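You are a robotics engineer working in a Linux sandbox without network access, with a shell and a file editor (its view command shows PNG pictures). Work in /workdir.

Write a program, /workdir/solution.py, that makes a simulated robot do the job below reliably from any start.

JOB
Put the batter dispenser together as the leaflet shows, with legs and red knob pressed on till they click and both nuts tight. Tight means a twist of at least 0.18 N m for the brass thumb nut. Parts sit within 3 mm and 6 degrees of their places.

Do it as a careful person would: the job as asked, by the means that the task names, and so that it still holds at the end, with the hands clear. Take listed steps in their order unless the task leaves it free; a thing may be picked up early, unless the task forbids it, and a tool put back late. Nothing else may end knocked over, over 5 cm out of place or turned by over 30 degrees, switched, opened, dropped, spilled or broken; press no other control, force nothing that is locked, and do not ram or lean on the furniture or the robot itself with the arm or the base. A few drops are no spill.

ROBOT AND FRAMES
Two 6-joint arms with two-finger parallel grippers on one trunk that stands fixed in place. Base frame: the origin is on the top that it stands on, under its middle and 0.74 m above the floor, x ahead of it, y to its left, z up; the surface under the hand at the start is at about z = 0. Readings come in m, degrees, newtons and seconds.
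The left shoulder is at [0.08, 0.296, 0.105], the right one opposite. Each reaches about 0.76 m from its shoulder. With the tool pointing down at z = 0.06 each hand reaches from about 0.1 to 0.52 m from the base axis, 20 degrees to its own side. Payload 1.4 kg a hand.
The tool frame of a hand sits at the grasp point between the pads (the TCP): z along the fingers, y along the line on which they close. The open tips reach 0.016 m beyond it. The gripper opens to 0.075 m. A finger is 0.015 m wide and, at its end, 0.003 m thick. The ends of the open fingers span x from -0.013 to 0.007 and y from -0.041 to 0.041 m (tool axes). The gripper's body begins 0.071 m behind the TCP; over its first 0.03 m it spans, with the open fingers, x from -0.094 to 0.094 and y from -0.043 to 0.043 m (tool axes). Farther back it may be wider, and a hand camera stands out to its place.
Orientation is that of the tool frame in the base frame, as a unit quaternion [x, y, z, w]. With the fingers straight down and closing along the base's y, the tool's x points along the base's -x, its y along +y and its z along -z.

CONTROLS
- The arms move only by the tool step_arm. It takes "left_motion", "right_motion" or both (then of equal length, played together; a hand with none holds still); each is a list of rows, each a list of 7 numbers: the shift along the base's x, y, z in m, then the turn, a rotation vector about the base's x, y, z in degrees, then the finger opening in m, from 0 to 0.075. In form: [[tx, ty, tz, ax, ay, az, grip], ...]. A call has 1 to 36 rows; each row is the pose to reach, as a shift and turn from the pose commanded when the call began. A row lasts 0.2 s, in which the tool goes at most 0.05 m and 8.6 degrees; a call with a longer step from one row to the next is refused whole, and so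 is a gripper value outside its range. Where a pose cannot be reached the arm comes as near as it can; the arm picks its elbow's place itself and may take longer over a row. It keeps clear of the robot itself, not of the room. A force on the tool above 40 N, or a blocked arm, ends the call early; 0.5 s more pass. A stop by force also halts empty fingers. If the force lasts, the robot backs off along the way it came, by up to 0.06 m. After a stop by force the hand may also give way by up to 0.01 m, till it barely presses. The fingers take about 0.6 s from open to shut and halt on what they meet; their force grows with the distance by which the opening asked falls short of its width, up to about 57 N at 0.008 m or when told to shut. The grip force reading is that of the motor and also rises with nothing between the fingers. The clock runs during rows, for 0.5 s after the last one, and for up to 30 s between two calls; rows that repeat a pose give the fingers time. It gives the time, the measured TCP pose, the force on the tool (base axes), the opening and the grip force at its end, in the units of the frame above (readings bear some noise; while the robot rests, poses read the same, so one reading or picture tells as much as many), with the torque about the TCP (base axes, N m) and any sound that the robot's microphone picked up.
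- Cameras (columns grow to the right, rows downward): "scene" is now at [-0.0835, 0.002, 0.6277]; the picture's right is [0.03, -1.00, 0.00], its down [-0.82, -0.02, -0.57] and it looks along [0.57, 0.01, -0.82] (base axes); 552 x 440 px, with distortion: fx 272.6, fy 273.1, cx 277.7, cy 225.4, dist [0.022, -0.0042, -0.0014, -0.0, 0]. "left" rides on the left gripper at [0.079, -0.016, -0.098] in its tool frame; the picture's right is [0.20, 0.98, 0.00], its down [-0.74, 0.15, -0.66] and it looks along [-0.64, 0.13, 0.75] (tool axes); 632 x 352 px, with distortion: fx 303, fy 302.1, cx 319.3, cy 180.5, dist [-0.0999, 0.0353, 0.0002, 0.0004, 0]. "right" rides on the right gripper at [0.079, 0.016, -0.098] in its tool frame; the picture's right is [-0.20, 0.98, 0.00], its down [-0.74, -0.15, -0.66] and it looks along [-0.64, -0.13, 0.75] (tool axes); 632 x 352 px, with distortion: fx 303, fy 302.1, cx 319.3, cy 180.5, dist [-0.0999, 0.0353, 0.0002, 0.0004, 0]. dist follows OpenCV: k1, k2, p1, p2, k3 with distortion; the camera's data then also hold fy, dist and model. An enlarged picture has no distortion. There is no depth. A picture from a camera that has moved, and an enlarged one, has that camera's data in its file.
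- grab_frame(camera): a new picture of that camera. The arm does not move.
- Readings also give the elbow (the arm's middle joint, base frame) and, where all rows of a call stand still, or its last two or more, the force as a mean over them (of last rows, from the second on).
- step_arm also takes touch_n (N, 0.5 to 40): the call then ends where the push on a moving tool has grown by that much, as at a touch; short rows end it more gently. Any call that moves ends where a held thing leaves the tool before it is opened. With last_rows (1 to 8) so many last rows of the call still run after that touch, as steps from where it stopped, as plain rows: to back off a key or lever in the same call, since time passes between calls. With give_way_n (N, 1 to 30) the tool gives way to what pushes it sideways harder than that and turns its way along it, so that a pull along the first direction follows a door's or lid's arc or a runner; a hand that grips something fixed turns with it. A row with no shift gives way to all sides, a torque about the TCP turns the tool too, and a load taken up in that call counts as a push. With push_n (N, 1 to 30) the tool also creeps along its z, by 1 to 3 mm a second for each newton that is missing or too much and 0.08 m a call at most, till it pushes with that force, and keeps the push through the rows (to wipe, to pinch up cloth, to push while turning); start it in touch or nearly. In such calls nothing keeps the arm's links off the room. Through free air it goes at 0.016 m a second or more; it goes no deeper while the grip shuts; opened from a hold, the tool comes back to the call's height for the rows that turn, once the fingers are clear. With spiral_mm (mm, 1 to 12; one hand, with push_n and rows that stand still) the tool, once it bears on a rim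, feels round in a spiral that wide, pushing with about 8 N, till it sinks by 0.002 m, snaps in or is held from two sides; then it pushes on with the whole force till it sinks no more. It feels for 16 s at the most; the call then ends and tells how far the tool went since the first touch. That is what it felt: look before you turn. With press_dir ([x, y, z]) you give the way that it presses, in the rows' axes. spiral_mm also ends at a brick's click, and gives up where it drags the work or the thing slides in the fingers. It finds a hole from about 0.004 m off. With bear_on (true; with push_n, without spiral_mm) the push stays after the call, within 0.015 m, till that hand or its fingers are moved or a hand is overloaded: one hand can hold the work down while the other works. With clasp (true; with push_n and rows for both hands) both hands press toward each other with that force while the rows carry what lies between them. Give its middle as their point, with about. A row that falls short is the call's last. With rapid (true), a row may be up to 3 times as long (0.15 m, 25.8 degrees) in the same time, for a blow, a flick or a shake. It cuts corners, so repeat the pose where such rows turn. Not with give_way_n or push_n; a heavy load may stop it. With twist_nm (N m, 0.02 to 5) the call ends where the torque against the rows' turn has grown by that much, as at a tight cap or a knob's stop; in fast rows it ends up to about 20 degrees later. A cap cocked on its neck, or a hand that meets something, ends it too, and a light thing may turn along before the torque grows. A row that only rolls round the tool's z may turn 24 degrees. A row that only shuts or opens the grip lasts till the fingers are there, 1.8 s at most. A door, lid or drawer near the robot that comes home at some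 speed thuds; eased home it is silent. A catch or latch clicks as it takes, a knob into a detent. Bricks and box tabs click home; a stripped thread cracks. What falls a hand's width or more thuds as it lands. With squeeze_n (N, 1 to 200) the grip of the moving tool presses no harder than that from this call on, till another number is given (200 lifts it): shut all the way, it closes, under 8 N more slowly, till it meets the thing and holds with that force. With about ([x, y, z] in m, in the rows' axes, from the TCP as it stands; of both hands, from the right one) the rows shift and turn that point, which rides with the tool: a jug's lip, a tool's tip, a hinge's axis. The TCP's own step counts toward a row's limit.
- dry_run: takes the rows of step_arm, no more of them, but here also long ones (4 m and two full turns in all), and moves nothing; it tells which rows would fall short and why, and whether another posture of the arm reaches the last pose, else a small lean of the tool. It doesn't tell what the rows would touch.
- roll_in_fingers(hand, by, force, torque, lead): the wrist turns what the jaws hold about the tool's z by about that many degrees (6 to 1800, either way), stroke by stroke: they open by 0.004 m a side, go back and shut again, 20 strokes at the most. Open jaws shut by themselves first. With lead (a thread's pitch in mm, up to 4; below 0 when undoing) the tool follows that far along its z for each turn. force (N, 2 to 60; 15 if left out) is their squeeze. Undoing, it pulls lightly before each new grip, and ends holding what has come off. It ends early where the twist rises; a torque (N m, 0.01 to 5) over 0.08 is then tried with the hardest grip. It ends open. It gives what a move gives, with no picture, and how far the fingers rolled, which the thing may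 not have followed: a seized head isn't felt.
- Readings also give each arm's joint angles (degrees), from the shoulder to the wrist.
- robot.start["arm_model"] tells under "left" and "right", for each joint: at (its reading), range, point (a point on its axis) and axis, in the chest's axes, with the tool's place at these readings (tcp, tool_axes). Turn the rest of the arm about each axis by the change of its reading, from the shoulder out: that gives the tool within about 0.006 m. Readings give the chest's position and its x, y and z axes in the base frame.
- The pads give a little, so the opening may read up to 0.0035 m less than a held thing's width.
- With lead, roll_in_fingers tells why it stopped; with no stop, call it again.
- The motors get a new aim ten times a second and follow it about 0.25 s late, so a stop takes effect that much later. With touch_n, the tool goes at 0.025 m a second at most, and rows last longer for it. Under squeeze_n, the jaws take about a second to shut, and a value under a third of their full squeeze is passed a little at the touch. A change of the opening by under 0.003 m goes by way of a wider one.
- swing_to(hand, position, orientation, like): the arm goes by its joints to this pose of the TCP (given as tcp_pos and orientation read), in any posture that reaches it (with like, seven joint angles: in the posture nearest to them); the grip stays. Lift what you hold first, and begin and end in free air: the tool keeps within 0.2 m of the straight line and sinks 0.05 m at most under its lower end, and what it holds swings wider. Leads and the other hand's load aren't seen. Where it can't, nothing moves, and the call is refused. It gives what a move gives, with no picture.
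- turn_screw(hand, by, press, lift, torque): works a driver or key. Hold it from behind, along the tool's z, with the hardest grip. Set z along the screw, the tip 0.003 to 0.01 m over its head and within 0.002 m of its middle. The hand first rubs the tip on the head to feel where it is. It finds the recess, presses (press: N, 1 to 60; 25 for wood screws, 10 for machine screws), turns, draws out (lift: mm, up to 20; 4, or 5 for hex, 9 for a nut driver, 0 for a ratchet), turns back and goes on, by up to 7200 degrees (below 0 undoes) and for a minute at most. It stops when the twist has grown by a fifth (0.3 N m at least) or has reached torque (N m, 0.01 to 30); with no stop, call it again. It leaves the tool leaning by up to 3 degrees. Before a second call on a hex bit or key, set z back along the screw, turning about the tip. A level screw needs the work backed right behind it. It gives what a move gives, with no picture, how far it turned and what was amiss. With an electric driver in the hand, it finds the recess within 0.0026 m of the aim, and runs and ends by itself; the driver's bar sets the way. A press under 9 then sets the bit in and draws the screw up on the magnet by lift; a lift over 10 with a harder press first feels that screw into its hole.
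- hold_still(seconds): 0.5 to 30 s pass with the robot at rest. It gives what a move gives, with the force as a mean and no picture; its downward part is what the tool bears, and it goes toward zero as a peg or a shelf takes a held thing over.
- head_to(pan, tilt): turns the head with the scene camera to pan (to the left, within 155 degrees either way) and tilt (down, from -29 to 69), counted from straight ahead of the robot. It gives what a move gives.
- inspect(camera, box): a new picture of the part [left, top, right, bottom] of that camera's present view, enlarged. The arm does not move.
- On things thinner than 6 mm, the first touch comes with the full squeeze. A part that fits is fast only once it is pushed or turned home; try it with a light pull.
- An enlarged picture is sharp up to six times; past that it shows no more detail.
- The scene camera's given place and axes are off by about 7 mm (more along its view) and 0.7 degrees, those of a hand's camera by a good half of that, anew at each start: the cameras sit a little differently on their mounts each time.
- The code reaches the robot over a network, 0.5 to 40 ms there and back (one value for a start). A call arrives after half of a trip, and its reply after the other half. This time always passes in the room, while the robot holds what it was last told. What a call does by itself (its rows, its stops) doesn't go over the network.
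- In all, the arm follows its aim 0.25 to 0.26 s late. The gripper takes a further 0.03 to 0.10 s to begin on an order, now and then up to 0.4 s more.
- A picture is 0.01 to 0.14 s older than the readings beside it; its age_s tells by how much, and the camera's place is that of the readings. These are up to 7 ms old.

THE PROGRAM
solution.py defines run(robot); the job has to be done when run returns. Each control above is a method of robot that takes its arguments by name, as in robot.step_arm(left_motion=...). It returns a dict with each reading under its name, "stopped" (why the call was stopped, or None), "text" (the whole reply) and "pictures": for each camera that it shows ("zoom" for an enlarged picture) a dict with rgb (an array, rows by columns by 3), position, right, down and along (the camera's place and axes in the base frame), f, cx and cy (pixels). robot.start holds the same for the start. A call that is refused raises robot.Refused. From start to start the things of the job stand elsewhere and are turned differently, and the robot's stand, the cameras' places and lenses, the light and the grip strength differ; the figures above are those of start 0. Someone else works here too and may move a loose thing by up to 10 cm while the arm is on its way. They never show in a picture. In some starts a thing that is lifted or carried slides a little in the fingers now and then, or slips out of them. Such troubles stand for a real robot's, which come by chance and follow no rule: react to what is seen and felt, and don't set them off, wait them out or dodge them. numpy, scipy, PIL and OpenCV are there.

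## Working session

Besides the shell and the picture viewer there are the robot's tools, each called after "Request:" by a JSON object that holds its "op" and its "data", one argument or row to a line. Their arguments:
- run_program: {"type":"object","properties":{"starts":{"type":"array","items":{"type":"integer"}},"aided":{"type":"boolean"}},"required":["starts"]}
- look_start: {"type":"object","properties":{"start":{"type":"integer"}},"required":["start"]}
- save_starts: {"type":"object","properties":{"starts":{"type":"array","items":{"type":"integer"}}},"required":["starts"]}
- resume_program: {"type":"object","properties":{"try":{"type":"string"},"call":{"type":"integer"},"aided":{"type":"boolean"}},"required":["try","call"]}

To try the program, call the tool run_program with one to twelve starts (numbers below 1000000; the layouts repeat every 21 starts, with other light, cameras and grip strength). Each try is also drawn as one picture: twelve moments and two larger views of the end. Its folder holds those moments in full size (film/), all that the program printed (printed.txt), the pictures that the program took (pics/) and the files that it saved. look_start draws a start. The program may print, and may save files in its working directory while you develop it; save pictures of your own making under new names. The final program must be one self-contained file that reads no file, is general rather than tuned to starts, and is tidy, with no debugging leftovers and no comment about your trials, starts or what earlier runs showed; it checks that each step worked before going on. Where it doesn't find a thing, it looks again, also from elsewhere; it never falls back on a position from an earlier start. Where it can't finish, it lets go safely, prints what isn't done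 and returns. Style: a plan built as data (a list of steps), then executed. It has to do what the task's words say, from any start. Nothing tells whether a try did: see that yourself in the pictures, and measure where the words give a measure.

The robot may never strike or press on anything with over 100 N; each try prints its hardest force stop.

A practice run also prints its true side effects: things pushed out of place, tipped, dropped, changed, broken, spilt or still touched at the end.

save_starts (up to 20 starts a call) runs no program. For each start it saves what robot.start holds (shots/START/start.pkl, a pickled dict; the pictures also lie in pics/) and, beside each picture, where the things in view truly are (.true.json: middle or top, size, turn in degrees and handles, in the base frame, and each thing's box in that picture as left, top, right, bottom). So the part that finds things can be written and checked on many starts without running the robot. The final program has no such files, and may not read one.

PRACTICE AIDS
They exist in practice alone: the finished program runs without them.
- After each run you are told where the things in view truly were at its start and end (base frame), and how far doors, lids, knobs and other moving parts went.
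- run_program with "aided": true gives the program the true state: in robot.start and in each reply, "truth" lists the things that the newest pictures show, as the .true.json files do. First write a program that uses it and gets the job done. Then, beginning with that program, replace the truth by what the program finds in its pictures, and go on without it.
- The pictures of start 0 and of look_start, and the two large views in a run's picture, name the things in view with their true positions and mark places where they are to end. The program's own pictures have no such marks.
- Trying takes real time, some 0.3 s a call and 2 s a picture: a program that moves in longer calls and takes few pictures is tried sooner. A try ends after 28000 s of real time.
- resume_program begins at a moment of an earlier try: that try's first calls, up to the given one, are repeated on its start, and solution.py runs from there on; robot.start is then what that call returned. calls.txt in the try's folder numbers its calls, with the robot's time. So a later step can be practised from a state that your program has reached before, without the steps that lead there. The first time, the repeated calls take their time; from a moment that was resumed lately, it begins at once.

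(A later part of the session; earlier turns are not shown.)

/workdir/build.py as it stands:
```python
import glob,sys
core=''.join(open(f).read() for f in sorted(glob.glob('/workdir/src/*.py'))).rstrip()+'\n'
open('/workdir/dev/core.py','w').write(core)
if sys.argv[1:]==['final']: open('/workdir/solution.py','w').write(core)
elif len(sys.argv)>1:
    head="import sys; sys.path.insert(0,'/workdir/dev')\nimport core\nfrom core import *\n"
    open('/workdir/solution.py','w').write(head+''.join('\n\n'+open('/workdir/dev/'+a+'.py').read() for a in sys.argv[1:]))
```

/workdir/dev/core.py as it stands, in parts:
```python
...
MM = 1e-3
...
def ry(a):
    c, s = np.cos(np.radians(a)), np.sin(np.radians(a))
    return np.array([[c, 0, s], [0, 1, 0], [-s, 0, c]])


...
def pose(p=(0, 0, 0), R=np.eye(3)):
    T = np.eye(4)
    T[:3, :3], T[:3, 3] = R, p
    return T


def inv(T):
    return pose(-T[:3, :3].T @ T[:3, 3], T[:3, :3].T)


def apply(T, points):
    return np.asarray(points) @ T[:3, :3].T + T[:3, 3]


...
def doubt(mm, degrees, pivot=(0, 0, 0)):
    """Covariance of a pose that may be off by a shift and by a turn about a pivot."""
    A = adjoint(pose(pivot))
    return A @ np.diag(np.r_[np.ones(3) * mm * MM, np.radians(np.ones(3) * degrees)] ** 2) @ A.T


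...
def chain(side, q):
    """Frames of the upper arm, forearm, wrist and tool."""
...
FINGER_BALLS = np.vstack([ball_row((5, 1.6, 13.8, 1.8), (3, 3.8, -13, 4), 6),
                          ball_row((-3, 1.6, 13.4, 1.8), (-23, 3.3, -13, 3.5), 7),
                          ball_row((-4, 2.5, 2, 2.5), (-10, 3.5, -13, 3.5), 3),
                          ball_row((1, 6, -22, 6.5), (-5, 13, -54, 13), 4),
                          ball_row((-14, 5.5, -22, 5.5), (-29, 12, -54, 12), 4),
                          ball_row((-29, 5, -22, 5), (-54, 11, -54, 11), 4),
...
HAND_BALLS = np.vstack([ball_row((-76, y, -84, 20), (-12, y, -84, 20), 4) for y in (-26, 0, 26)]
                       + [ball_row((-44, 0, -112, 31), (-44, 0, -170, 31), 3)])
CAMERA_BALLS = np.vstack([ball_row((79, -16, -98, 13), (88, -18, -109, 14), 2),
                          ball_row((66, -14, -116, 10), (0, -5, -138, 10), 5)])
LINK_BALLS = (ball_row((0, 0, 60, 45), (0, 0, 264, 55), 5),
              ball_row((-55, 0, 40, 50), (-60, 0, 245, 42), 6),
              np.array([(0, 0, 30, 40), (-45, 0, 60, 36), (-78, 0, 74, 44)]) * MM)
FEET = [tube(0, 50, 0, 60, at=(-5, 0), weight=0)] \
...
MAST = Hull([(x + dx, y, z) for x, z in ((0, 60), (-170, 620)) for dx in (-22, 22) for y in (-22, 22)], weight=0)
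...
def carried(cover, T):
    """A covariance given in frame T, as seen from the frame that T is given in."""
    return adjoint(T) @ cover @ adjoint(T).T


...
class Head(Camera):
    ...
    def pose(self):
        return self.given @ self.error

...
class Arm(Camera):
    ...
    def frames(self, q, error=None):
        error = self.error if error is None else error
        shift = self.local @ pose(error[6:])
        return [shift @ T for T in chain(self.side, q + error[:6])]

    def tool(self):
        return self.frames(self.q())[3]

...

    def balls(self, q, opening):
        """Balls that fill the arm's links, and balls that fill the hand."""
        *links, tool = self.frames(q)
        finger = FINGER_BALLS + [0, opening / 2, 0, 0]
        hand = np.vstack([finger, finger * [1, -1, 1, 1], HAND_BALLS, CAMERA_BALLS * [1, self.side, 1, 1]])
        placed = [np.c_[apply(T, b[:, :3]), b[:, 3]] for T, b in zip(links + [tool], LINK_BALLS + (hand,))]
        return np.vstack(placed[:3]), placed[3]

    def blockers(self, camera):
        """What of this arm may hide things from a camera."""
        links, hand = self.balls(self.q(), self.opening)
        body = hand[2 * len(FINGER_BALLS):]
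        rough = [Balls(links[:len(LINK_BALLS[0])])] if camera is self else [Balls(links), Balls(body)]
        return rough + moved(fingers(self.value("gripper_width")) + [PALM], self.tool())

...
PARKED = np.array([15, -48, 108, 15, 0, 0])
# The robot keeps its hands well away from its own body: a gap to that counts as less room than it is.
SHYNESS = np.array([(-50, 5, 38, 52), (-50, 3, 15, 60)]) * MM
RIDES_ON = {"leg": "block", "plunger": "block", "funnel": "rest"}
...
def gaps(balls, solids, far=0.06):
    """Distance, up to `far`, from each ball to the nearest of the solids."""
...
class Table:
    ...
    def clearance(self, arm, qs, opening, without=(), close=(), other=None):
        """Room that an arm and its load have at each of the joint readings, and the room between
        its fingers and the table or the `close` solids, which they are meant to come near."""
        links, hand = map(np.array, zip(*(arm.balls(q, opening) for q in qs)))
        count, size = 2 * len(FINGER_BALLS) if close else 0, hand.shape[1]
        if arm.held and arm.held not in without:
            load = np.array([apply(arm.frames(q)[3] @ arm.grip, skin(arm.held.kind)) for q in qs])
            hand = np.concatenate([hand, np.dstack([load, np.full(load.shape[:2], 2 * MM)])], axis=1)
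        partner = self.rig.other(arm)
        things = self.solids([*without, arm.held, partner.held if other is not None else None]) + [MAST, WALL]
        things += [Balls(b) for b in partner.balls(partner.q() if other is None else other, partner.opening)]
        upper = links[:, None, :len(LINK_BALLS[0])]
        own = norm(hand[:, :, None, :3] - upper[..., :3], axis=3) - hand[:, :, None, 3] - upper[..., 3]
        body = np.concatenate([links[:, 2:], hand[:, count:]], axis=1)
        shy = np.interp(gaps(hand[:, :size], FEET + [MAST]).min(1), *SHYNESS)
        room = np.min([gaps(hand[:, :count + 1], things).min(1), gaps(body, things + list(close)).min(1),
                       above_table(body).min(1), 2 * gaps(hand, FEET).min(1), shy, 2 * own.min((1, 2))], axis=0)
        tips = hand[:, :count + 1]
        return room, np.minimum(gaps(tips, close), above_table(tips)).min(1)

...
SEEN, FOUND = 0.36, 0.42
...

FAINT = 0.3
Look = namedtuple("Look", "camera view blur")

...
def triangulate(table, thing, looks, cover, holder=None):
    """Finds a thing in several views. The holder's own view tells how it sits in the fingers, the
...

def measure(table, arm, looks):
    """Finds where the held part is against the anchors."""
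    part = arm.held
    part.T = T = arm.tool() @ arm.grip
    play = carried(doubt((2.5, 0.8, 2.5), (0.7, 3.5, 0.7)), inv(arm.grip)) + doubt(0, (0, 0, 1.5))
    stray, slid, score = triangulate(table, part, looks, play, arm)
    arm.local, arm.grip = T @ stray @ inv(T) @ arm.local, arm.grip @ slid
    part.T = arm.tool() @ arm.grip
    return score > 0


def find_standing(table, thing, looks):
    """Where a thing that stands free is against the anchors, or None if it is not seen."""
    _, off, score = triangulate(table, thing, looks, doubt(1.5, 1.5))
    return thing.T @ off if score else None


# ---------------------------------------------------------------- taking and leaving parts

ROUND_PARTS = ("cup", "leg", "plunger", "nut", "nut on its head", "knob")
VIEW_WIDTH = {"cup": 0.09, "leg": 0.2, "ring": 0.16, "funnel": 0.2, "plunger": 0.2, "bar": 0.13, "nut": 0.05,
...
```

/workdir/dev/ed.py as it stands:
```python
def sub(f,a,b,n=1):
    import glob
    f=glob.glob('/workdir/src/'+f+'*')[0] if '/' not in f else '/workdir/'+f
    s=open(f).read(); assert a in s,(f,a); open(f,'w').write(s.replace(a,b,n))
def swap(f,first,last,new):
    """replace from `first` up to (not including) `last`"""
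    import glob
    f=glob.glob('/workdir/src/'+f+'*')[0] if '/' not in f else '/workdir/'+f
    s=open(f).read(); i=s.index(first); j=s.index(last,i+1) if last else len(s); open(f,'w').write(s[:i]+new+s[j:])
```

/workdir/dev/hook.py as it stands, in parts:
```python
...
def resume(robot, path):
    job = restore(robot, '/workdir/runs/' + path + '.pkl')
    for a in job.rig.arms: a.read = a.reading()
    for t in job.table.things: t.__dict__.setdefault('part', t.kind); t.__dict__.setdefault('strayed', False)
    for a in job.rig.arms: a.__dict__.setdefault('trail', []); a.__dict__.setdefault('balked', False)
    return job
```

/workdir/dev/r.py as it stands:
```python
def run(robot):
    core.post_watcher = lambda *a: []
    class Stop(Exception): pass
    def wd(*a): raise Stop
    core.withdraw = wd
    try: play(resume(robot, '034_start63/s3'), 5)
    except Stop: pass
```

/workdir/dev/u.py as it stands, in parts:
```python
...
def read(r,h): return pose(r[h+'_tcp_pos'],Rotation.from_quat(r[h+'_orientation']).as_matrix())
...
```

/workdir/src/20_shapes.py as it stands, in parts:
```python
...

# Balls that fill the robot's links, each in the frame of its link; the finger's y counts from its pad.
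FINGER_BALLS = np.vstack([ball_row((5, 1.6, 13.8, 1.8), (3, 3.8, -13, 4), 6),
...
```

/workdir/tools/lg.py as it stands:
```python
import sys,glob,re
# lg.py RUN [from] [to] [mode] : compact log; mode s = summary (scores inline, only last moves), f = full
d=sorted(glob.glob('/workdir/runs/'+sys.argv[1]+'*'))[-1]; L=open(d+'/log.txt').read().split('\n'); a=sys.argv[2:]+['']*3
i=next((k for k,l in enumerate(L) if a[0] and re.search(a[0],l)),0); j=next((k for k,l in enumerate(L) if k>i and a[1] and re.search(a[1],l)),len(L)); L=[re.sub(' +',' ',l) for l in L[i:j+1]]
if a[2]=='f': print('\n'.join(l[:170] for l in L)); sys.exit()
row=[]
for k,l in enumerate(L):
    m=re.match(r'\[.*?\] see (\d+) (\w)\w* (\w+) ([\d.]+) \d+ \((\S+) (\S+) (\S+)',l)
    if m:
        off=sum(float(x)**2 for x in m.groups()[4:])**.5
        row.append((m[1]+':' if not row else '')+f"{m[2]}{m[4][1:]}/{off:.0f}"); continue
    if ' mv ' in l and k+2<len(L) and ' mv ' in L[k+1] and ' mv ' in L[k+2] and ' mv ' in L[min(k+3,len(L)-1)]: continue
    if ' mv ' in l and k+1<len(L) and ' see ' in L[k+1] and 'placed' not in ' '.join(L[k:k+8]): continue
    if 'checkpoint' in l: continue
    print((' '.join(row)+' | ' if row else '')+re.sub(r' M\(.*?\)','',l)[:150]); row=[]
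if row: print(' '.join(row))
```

```bash
cd /workdir/dev && python3 - <<'EOF'
from ed import *
swap('78_','def measure(','def find_standing','''def measure(table, arm, looks):
    """Finds where the held part is against the anchors. If it isn't plain to see, it may have slipped."""
    def find(mm, degrees):
        grip = pose(-mm * MM * arm.tool()[2, :3], ry(degrees)) @ arm.grip
        part.T = T = arm.tool() @ grip
        play = carried(doubt((2.5, 0.8, 2.5), (0.7, 3.5, 0.7)), inv(grip)) + doubt(0, (0, 0, 1.5))
        stray, slid, score = triangulate(table, part, looks, play, arm)
        return score, T @ stray @ inv(T) @ arm.local, grip @ slid

    part = arm.held
    found = find(0, 0)
    if found[0] < PLAIN:
        other = max((find(*slip) for slip in SLIPS), key=lambda f: f[0])
        found = other if other[0] > max(found[0] + 0.08, FOUND) else found
    score, arm.local, arm.grip = found
    part.T = arm.tool() @ arm.grip
    return score > 0


''')
sub('78_','''FAINT = 0.3
''','''FAINT, PLAIN = 0.3, 0.45
SLIPS = [(12, 0), (0, 10), (0, -10), (0, 20), (0, -20)]  # millimetres downward, degrees about the jaws' line
''')
open('r.py','w').write('''def run(robot):
    import json
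    where = {'653': ('039_start94/x653', 13), '798': ('039_start96/s13', 16), '253': ('039_start104/s5', 7), '362': ('032_start49/x362', 10)}
    path, last = where[open('/workdir/dev/which.txt').read().strip()]
    play(resume(robot, path), last)
''')
EOF
cd .. && python3 build.py hook r && echo 653 > dev/which.txt
```

```text
(no output)
```

Request:
{"op": "resume_program", "data": {
  "try": "039_start94",
  "call": 653,
  "aided": true
}}

```text
start 94: the program ran to its end; ended at 1279 s after 85 calls; force stops 0; side effects: none; picture: runs/040_start94/film.png
truly, at the start (base frame, m): dispenser base middle [0.409, 0.003, 0.012], turned -98.0 degrees; drip cup middle [0.306, 0.415, 0.018], turned -106.0 degrees; carrier ring middle [0.187, 0.146, 0.014], turned 159.0 degrees; batter funnel middle [0.428, -0.29, 0.07], turned -118.0 degrees; valve plunger middle [0.426, 0.191, 0.078], turned -89.0 degrees; guide bar middle [0.169, -0.161, 0.005], turned 13.0 degrees; dispenser leg middle [0.423, 0.335, 0.075], turned -89.0 degrees; dispenser leg middle [0.424, 0.287, 0.075], turned -89.0 degrees; dispenser leg middle [0.425, 0.239, 0.075], turned -89.0 degrees; brass thumb nut middle [0.242, -0.361, 0.007], turned -72.0 degrees; brass thumb nut middle [0.354, -0.131, 0.007], turned -127.0 degrees; red plunger knob middle [0.269, -0.013, 0.013], turned -102.0 degrees; funnel rest middle [0.449, -0.252, 0.038], turned -105.0 degrees; drying block middle [0.425, 0.263, 0.011], turned -89.0 degrees; dispenser leaflet middle [0.577, 0.349, 0.133], turned -88.0 degrees
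truly, at the end (base frame, m): dispenser base middle [0.409, 0.004, 0.012], turned -98.0 degrees; drip cup middle [0.399, 0.004, 0.028], turned -167.0 degrees; carrier ring middle [0.409, 0.003, 0.144], turned -98.0 degrees; batter funnel middle [0.394, -0.038, 0.137], turned -99.0 degrees; valve plunger middle [0.401, 0.006, 0.146], turned -74.0 degrees; guide bar middle [0.401, 0.005, 0.187], turned -9.0 degrees; dispenser leg middle [0.468, -0.005, 0.077], turned -99.0 degrees; dispenser leg middle [0.36, -0.054, 0.077], turned -99.0 degrees; dispenser leg middle [0.379, 0.072, 0.077], turned -98.0 degrees; brass thumb nut middle [0.461, -0.003, 0.205], turned 110.0 degrees; brass thumb nut middle [0.34, 0.015, 0.199], turned 174.0 degrees; red plunger knob middle [0.269, -0.013, 0.013], turned -102.0 degrees; funnel rest middle [0.439, -0.251, 0.038], turned -104.0 degrees; drying block middle [0.423, 0.263, 0.011], turned -89.0 degrees; dispenser leaflet middle [0.577, 0.349, 0.133], turned -88.0 degrees
DONE
```

```bash
cd /workdir && python3 tools/lg.py 040_start94 "" "" | cut -c1-200 | head -30
```

```text
[653 1144s] STEP 12 set nut 2 on its stud
308:s.45/4 | [655 1144s] see 309 scene nut on its head 0.55 107 (5.1 -5.0 -0.0 -0.0 -0.0 0.0)
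[655 1144s] see 310 scene nut on its rim 0.48 63 (-2.6 3.2 -0.5 0.0 -0.0 -129.7)
[655 1144s] HOLD nut on its head 1.03 right 45 [50] (388 -315 0)
311:r.65/4 r.36/2 | [660 1153s] see 313 right nut on its head 0.62 226 (-0.4 -0.1 1.2 -0.2 -0.1 0.0)
[660 1153s] see 314 right nut on its rim 0.16 149 (-5.4 -2.3 -5.1 0.0 -0.0 -50.3)
315:r.61/1 r.66/1 r.68/0 | [670 1165s] picked F(0.0 0.7 -1.8) a-r(2.9 -0.7 3.6) w24.4 off (0.5 0.0 -0.6 0.0 0.3 0.0)
318:s.24/4 | [677 1181s] see 319 scene nut on its head 0.25 113 (1.5 0.2 -0.2 0.0 0.0 -0.0)
[677 1181s] see 320 scene nut on its rim 0.54 81 (-6.6 3.1 -0.8 0.0 -0.0 -179.0)
[677 1181s] HOLD nut on its rim 1.17 right 20 [0] (288 -184 0)
321:r.47/3 r.18/3 | [682 1190s] see 323 right nut on its head 0.16 250 (1.6 3.2 0.0 -0.0 0.0 -0.0)
[682 1190s] see 324 right nut on its rim 0.52 206 (-0.4 0.2 0.6 -0.0 -0.0 0.1)
325:r.52/1 r.56/1 r.57/0 | [691 1200s] picked F(-4.0 -1.1 -3.5) a-r(0.6 2.2 0.6) w12.3 off (-0.7 0.0 -0.4 0.0 0.3 0.0)
328:s.52/3 | [698 1215s] see 329 scene nut on its head 0.32 108 (4.8 1.3 -0.4 0.0 -0.0 0.0)
[698 1215s] see 330 scene nut on its rim 0.37 65 (1.1 1.3 0.1 -0.0 0.0 -31.2)
[698 1215s] HOLD nut 0.99 left 45 [30, 50] (241 225 0)
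331:l.66/3 l.67/2 | [704 1231s] see 333 left nut on its head 0.37 226 (1.2 -0.3 1.3 0.1 0.1 -0.0)
[704 1231s] see 334 left nut on its rim 0.23 149 (-1.9 -0.5 -3.3 0.0 -0.0 -59.0)
335:l.68/2 l.71/1 l.72/0 | [713 1242s] picked F(-0.2 0.3 0.0) a-r(3.4 -2.4 3.1) w24.9 off (0.2 -0.0 0.2 0.0 -0.0 0.0)
338:r.54/3 l.56/3 s.57/2 r.60/1 l.72/0 s.60/0 | [719 1252s] measured True (-3.0 -0.9 27.0 0.1 0.3 1.0) slid (-0.7 0.1 0.1 -0.1 -0.0 0.1) local (-2.0 -1.5 -0.8 0.1 -0.2 0.7)
[720 1256s] mv 3 (0.2 -1.7 25.4 0.1 0.3 0.1) F(-8.1 4.2 -6.4) a-r(-0.3 1.1 0.2) w24.9
[721 1257s] mv 4 (1.3 -0.9 12.1 0.4 0.6 -0.4) F(2.2 -3.2 3.5) a-r(-1.7 2.1 5.6) w24.9
344:r.54/1 l.54/1 s.56/2 r.60/0 l.73/0 s.65/0 | [725 1258s] measured True (0.2 1.0 14.3 0.9 0.1 -0.4) slid (-0.1 0.1 0.1 -0.0 0.1 0.0) local (-2.3 -1.8 -0.5 0.9 -0.0 0.4)
[727 1264s] mv 3 (-0.5 0.2 10.6 -0.1 -0.2 -0.1) F(-2.7 1.5 -1.1) a-r(-0.8 -0.4 1.8) w24.9
[728 1266s] mv 6 (-0.1 -1.2 5.4 -0.5 -0.8 -0.0) F(5.3 -2.4 5.4) a-r(-1.0 0.8 -3.7) w24.9
[729 1270s] mv 16 (-0.5 -0.5 0.5 -0.1 -0.2 -0.1) F(2.0 -1.7 1.9) a-r(-0.7 0.2 1.0) w24.9
[729 1270s] entered True -5.2
350:r.56/1 l.57/1 s.56/2 r.54/1 l.72/0 s.57/0 | [733 1271s] measured True (-0.2 0.3 0.6 0.2 0.1 0.1) slid (-0.2 -0.1 0.4 -0.0 0.7 0.0) local (-2.6 -0.5 -0.2 0.6 0.1 0.6)
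356:r.56/0 l.54/1 s.56/2 r.68/1 l.73/0 s.59/0 | [738 1277s] placed (0.0 0.4 0.5 0.1 0.6 -0.0)
```

```bash
cd /workdir && cat > dev/r.py <<'EOF'
def run(robot):
    where = {1144: ('039_start94/x653', 13), 1445: ('039_start96/s13', 16), 417: ('039_start104/s5', 7), 600: ('032_start49/x362', 10)}
    path, last = where[min(where, key=lambda t: abs(t - robot.start['time_s']))]
    play(resume(robot, path), last)
EOF
python3 build.py hook r
```

```text
(no output)
```

Request:
{"op": "resume_program", "data": {
  "try": "032_start49",
  "call": 362,
  "aided": true
}}

```text
start 49: the program ran to its end; ended at 773 s after 105 calls; force stops 0; side effects: none; picture: runs/041_start49/film.png
truly, at the start (base frame, m): dispenser base middle [0.523, 0.082, 0.012], turned -90.0 degrees; drip cup middle [0.297, 0.515, 0.018], turned 17.0 degrees; carrier ring middle [0.207, 0.369, 0.014], turned 93.0 degrees; batter funnel middle [0.398, -0.23, 0.07], turned -91.0 degrees; valve plunger middle [0.373, 0.21, 0.078], turned -92.0 degrees; guide bar middle [0.227, 0.21, 0.005], turned -169.0 degrees; dispenser leg middle [0.379, 0.354, 0.075], turned -92.0 degrees; dispenser leg middle [0.377, 0.306, 0.075], turned -92.0 degrees; dispenser leg middle [0.375, 0.258, 0.075], turned -92.0 degrees; brass thumb nut middle [0.309, -0.059, 0.007], turned -95.0 degrees; brass thumb nut middle [0.138, 0.105, 0.007], turned -144.0 degrees; red plunger knob middle [0.32, 0.122, 0.013], turned 137.0 degrees; drying block middle [0.376, 0.282, 0.011], turned -92.0 degrees; funnel rest middle [0.399, -0.185, 0.038], turned -81.0 degrees; dispenser leaflet middle [0.548, 0.45, 0.133], turned -85.0 degrees
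truly, at the end (base frame, m): dispenser base middle [0.523, 0.082, 0.012], turned -90.0 degrees; drip cup middle [0.514, 0.082, 0.028], turned -32.0 degrees; carrier ring middle [0.523, 0.081, 0.144], turned -90.0 degrees; batter funnel middle [0.514, 0.036, 0.137], turned -90.0 degrees; valve plunger middle [0.515, 0.081, 0.146], turned -149.0 degrees; guide bar middle [0.515, 0.081, 0.187], turned 0.0 degrees; dispenser leg middle [0.583, 0.082, 0.077], turned -70.0 degrees; dispenser leg middle [0.483, 0.019, 0.077], turned -51.0 degrees; dispenser leg middle [0.483, 0.146, 0.077], turned -19.0 degrees; brass thumb nut middle [0.309, -0.059, 0.007], turned -95.0 degrees; brass thumb nut middle [0.138, 0.105, 0.007], turned -144.0 degrees; red plunger knob middle [0.32, 0.122, 0.013], turned 137.0 degrees; funnel rest middle [0.392, -0.17, 0.038], turned -82.0 degrees; drying block middle [0.376, 0.282, 0.011], turned -92.0 degrees; dispenser leaflet middle [0.548, 0.45, 0.133], turned -85.0 degrees
9 the bar on its side is not where it was
DONE
```

Request:
{"op": "resume_program", "data": {
  "try": "039_start96",
  "call": 798,
  "aided": true
}}

```text
start 96: the program ran to its end; ended at 1527 s after 49 calls; force stops 0; side effects: none; picture: runs/042_start96/film.png
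truly, at the start (base frame, m): dispenser base middle [0.209, 0.048, 0.012], turned -52.0 degrees; drip cup middle [0.259, 0.507, 0.018], turned 36.0 degrees; carrier ring middle [0.226, 0.299, 0.014], turned 25.0 degrees; batter funnel middle [0.3, -0.255, 0.07], turned -94.0 degrees; valve plunger middle [0.389, 0.227, 0.078], turned -85.0 degrees; guide bar middle [0.442, 0.013, 0.005], turned 27.0 degrees; dispenser leg middle [0.372, 0.37, 0.075], turned -83.0 degrees; dispenser leg middle [0.378, 0.322, 0.075], turned -83.0 degrees; dispenser leg middle [0.383, 0.274, 0.075], turned -83.0 degrees; brass thumb nut middle [0.381, -0.079, 0.007], turned -162.0 degrees; brass thumb nut middle [0.464, -0.176, 0.007], turned -104.0 degrees; red plunger knob middle [0.126, -0.145, 0.013], turned 23.0 degrees; drying block middle [0.381, 0.298, 0.011], turned -83.0 degrees; funnel rest middle [0.303, -0.211, 0.038], turned -84.0 degrees; dispenser leaflet middle [0.558, 0.403, 0.133], turned -92.0 degrees
truly, at the end (base frame, m): dispenser base middle [0.209, 0.048, 0.012], turned -52.0 degrees; drip cup middle [0.202, 0.041, 0.028], turned -67.0 degrees; carrier ring middle [0.209, 0.046, 0.144], turned -52.0 degrees; batter funnel middle [0.229, 0.006, 0.137], turned -52.0 degrees; valve plunger middle [0.202, 0.04, 0.146], turned -116.0 degrees; guide bar middle [0.202, 0.04, 0.187], turned 38.0 degrees; dispenser leg middle [0.216, -0.027, 0.077], turned -174.0 degrees; dispenser leg middle [0.256, 0.084, 0.077], turned -41.0 degrees; dispenser leg middle [0.139, 0.074, 0.077], turned -153.0 degrees; brass thumb nut middle [0.154, 0.003, 0.199], turned -167.0 degrees; brass thumb nut middle [0.25, 0.078, 0.198], turned -131.0 degrees; red plunger knob middle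 [0.202, 0.04, 0.223], turned 51.0 degrees; dispenser leaflet middle [0.558, 0.403, 0.133], turned -92.0 degrees; drying block middle [0.38, 0.298, 0.011], turned -83.0 degrees
14 left hand out of reach, approached as far as the arm can
DONE
```

Request:
{"op": "resume_program", "data": {
  "try": "039_start104",
  "call": 253,
  "aided": true
}}

```text
start 104: the program ran to its end; ended at 482 s after 40 calls; force stops 0; side effects: none; picture: runs/043_start104/film.png
truly, at the start (base frame, m): dispenser base middle [0.298, 0.247, 0.012], turned -86.0 degrees; drip cup middle [0.23, 0.627, 0.018], turned -133.0 degrees; carrier ring middle [0.067, 0.452, 0.014], turned 77.0 degrees; batter funnel middle [0.44, -0.009, 0.07], turned -119.0 degrees; valve plunger middle [0.427, 0.479, 0.078], turned -65.0 degrees; guide bar middle [0.18, 0.035, 0.005], turned -80.0 degrees; dispenser leg middle [0.366, 0.61, 0.075], turned -65.0 degrees; dispenser leg middle [0.387, 0.566, 0.075], turned -65.0 degrees; dispenser leg middle [0.407, 0.523, 0.075], turned -65.0 degrees; brass thumb nut middle [0.085, -0.106, 0.007], turned 97.0 degrees; brass thumb nut middle [0.241, -0.075, 0.007], turned -40.0 degrees; red plunger knob middle [0.16, -0.145, 0.013], turned 18.0 degrees; drying block middle [0.397, 0.544, 0.011], turned -65.0 degrees; funnel rest middle [0.462, 0.029, 0.038], turned -109.0 degrees; dispenser leaflet middle [0.579, 0.55, 0.133], turned -90.0 degrees
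truly, at the end (base frame, m): dispenser base middle [0.298, 0.247, 0.012], turned -86.0 degrees; drip cup middle [0.289, 0.245, 0.028], turned 152.0 degrees; carrier ring middle [0.298, 0.246, 0.144], turned -86.0 degrees; batter funnel middle [0.44, -0.009, 0.07], turned -119.0 degrees; valve plunger middle [0.427, 0.479, 0.078], turned -65.0 degrees; guide bar middle [0.18, 0.035, 0.005], turned -80.0 degrees; dispenser leg middle [0.358, 0.252, 0.077], turned -116.0 degrees; dispenser leg middle [0.263, 0.181, 0.077], turned -136.0 degrees; dispenser leg middle [0.254, 0.307, 0.077], turned -76.0 degrees; brass thumb nut middle [0.085, -0.106, 0.007], turned 97.0 degrees; brass thumb nut middle [0.241, -0.075, 0.007], turned -40.0 degrees; red plunger knob middle [0.16, -0.145, 0.013], turned 18.0 degrees; funnel rest middle [0.462, 0.029, 0.038], turned -109.0 degrees; drying block middle [0.396, 0.544, 0.011], turned -65.0 degrees
DONE
```

```bash
cd /workdir; python3 tools/lg.py 041_start49 "" "entered" | sed 's/ (.*)$//' | cut -c1-130 | awk '!/ see /{print} / see /{n=split($0,a," "); printf "%s ", a[n-1]}' | cut -c1-260 | head -30; echo; python3 tools/lg.py 042_start96 "" "picked" | cut -c1-170; python3 tools/lg.py 043_start104 "picked" "entered" | cut -c1-220 | head -4
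```

```text
[362 600s] STEP 9 lay the bar over plunger and studs
0.34 0.43 [365 600s] HOLD bar on its side 1.17 right 28 [180]
0.24 202:r.34/8 r.11/2 | [375 618s] MISS bar on its side
[375 618s] SETBACK the bar on its side is not where it was
0.70 [377 618s] HOLD bar on its side 1.23 left 12 [0]
0.59 209:l.62/0 l.68/1 l.66/1 | [392 644s] picked F(-0.5 0.1 -1.5) a-r(0.2 -0.9 3.0) w9.0 off
0.39 [399 657s] PUTBY bar
[399 657s] HOLD bar 1.17 right 0 [0, 0]
0.38 217:r.86/2 r.76/1 r.74/0 | [414 687s] picked F(-0.1 -0.1 -1.2) a-r(1.8 -0.8 2.9) w18.9 off
[419 700s] put by True
[420 700s] HOLD bar 0.60 left 45 [180, 0]
0.36 223:l.66/1 l.70/1 l.67/1 | [436 727s] picked F(-0.9 0.0 -1.1) a-r(1.1 -3.2 10.0) w19.2 off
226:r.64/1 l.65/4 s.65/2 r.81/1 l.76/0 s.51/0 | [442 738s] measured True
[443 744s] mv 3 (-1.0 -0.9 57.2 0.0 0.1 -0.1) F(-2.4 2.0 -3.7) a-r(0.8 0.4 0.3) w19.2
[444 746s] mv 4 (0.8 0.1 46.1 0.3 0.7 0.0) F(5.5 -5.5 5.2) a-r(-0.2 0.5 3.5) w19.2
232:r.64/0 l.68/1 s.60/2 r.82/0 l.76/0 s.57/0 | [448 747s] measured True
[449 751s] mv 3 (-0.3 0.2 42.3 0.1 0.3 0.1) F(0.9 -0.7 1.2) a-r(-0.1 -0.1 3.5) w19.2
[450 752s] mv 3 (-0.2 0.0 38.7 0.0 -0.2 -0.0) F(1.4 -2.1 0.8) a-r(0.2 -0.1 5.0) w19.2
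[451 754s] mv 5 (-0.0 -0.5 33.5 -0.2 -0.3 -0.1) F(-0.9 0.7 0.2) a-r(-0.0 0.2 3.6) w19.2
[451 754s] entered True -4.5

[798 1448s] STEP 14 press on the knob
[799 1448s] HOLD knob 1.08 left 28 [200, 50] (136 -148 0)
355:l.75/6 l.74/0 l.76/2 | [809 1468s] reply step_arm None {'left hand out of reach, approached as far as the arm can': "row 3 (row 3: the arm would meet the robot's body
[809 1468s] SETBACK left hand out of reach, approached as far as the arm can
[811 1469s] HOLD knob 0.93 left 28 [270, 50] (138 -153 0)
358:l.75/4 l.77/1 l.76/2 l.75/0 | [825 1488s] picked F(0.4 -0.1 -1.3) a-r(-2.5 -4.6 4.8) w29.0 off (0.8 0.0 0.0 -0.0 0.0 -0.0)
[268 441s] picked F(0.5 0.0 -1.7) a-r(-1.0 0.3 1.7) w7.8 off (-0.8 0.0 0.9 0.0 -0.2 0.0)
143:r.56/2 l.52/1 s.57/0 r.50/4 l.57/2 s.34/1 | [274 455s] measured True (-1.1 -0.8 34.0 -11.5 -6.6 -0.7) slid (-1.9 -1.6 5.5 2.6 -14.2 0.5) local (0.1 -0.3 0.1 0.7 0.2 0.1)
[275 461s] mv 9 (0.6 -3.1 29.3 -0.8 -0.5 -0.7) F(-2.0 1.8 -4.1) a-r(0.3 2.8 2.4) w7.8
[276 462s] mv 3 (-0.2 0.0 25.5 0.1 0.2 -0.1) F(1.8 -1.6 2.6) a-r(0.4 2.8 0.8) w7.8
```

```bash
cd /workdir/dev && python3 - <<'EOF'
from ed import *
sub('50_','''# The robot keeps its hands well away from its own body: a gap to that counts as less room than it is.
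SHYNESS = np.array([(-50, 5, 38, 52), (-50, 3, 15, 60)]) * MM''','''# The robot keeps its hands, as it reads them, well away from its body: a gap there counts as less room.
SHYNESS = np.array([(-50, 5, 45, 55), (-50, 3, 15, 60)]) * MM''')
sub('50_','''        count, size = 2 * len(FINGER_BALLS) if close else 0, hand.shape[1]
''','''        read = np.array([placed(chain(arm.side, q)[3], arm.hand(opening)) for q in qs])
        count = 2 * len(FINGER_BALLS) if close else 0
''')
sub('50_','gaps(hand[:, :size], FEET + [MAST])','gaps(read, FEET + [MAST])')
swap('40_','    def balls(self','    def blockers','''    def hand(self, opening):
        """Balls that fill the hand, in the tool's frame."""
        finger = FINGER_BALLS + [0, opening / 2, 0, 0]
        return np.vstack([finger, finger * [1, -1, 1, 1], HAND_BALLS, CAMERA_BALLS * [1, self.side, 1, 1]])

    def balls(self, q, opening):
        """Balls that fill the arm's links, and balls that fill the hand."""
        *links, tool = self.frames(q)
        return np.vstack([*map(placed, links, LINK_BALLS)]), placed(tool, self.hand(opening))

''')
sub('20_','''# Balls that fill the robot's links''','''def placed(T, balls):
    return np.hstack([apply(T, balls[:, :3]), balls[:, 3:]])


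# Balls that fill the robot's links''')
EOF
cd .. && python3 build.py && python3 tools/names.py | tail -3 && cd dev && export OMP_NUM_THREADS=1 && timeout 560 python3 plansim.py 3 12 18 19 20 route 7
```

```text
unused globals ['THREAD', '_', 'run']
unused methods []
long lines [] lines 2271
3 ok bar:r-24 > barX bar:r0 > HO:l60(0.9) nut:r-12(0.2) >  97s
12 ok   36s
18 ok nut:l40 >  36s
19 ok fun:r49 > bar:r45 > bar:r49(0.5)  37s
20 ok   28s
7 ok bar:l40(0.6) nut:l49(0.5) swl48  31s
```

```bash
cd /workdir && python3 build.py final && python3 -c "import solution" && cp solution.py final_v1.py && rm -rf src_v1 && cp -r src src_v1
```

```text
(no output)
```

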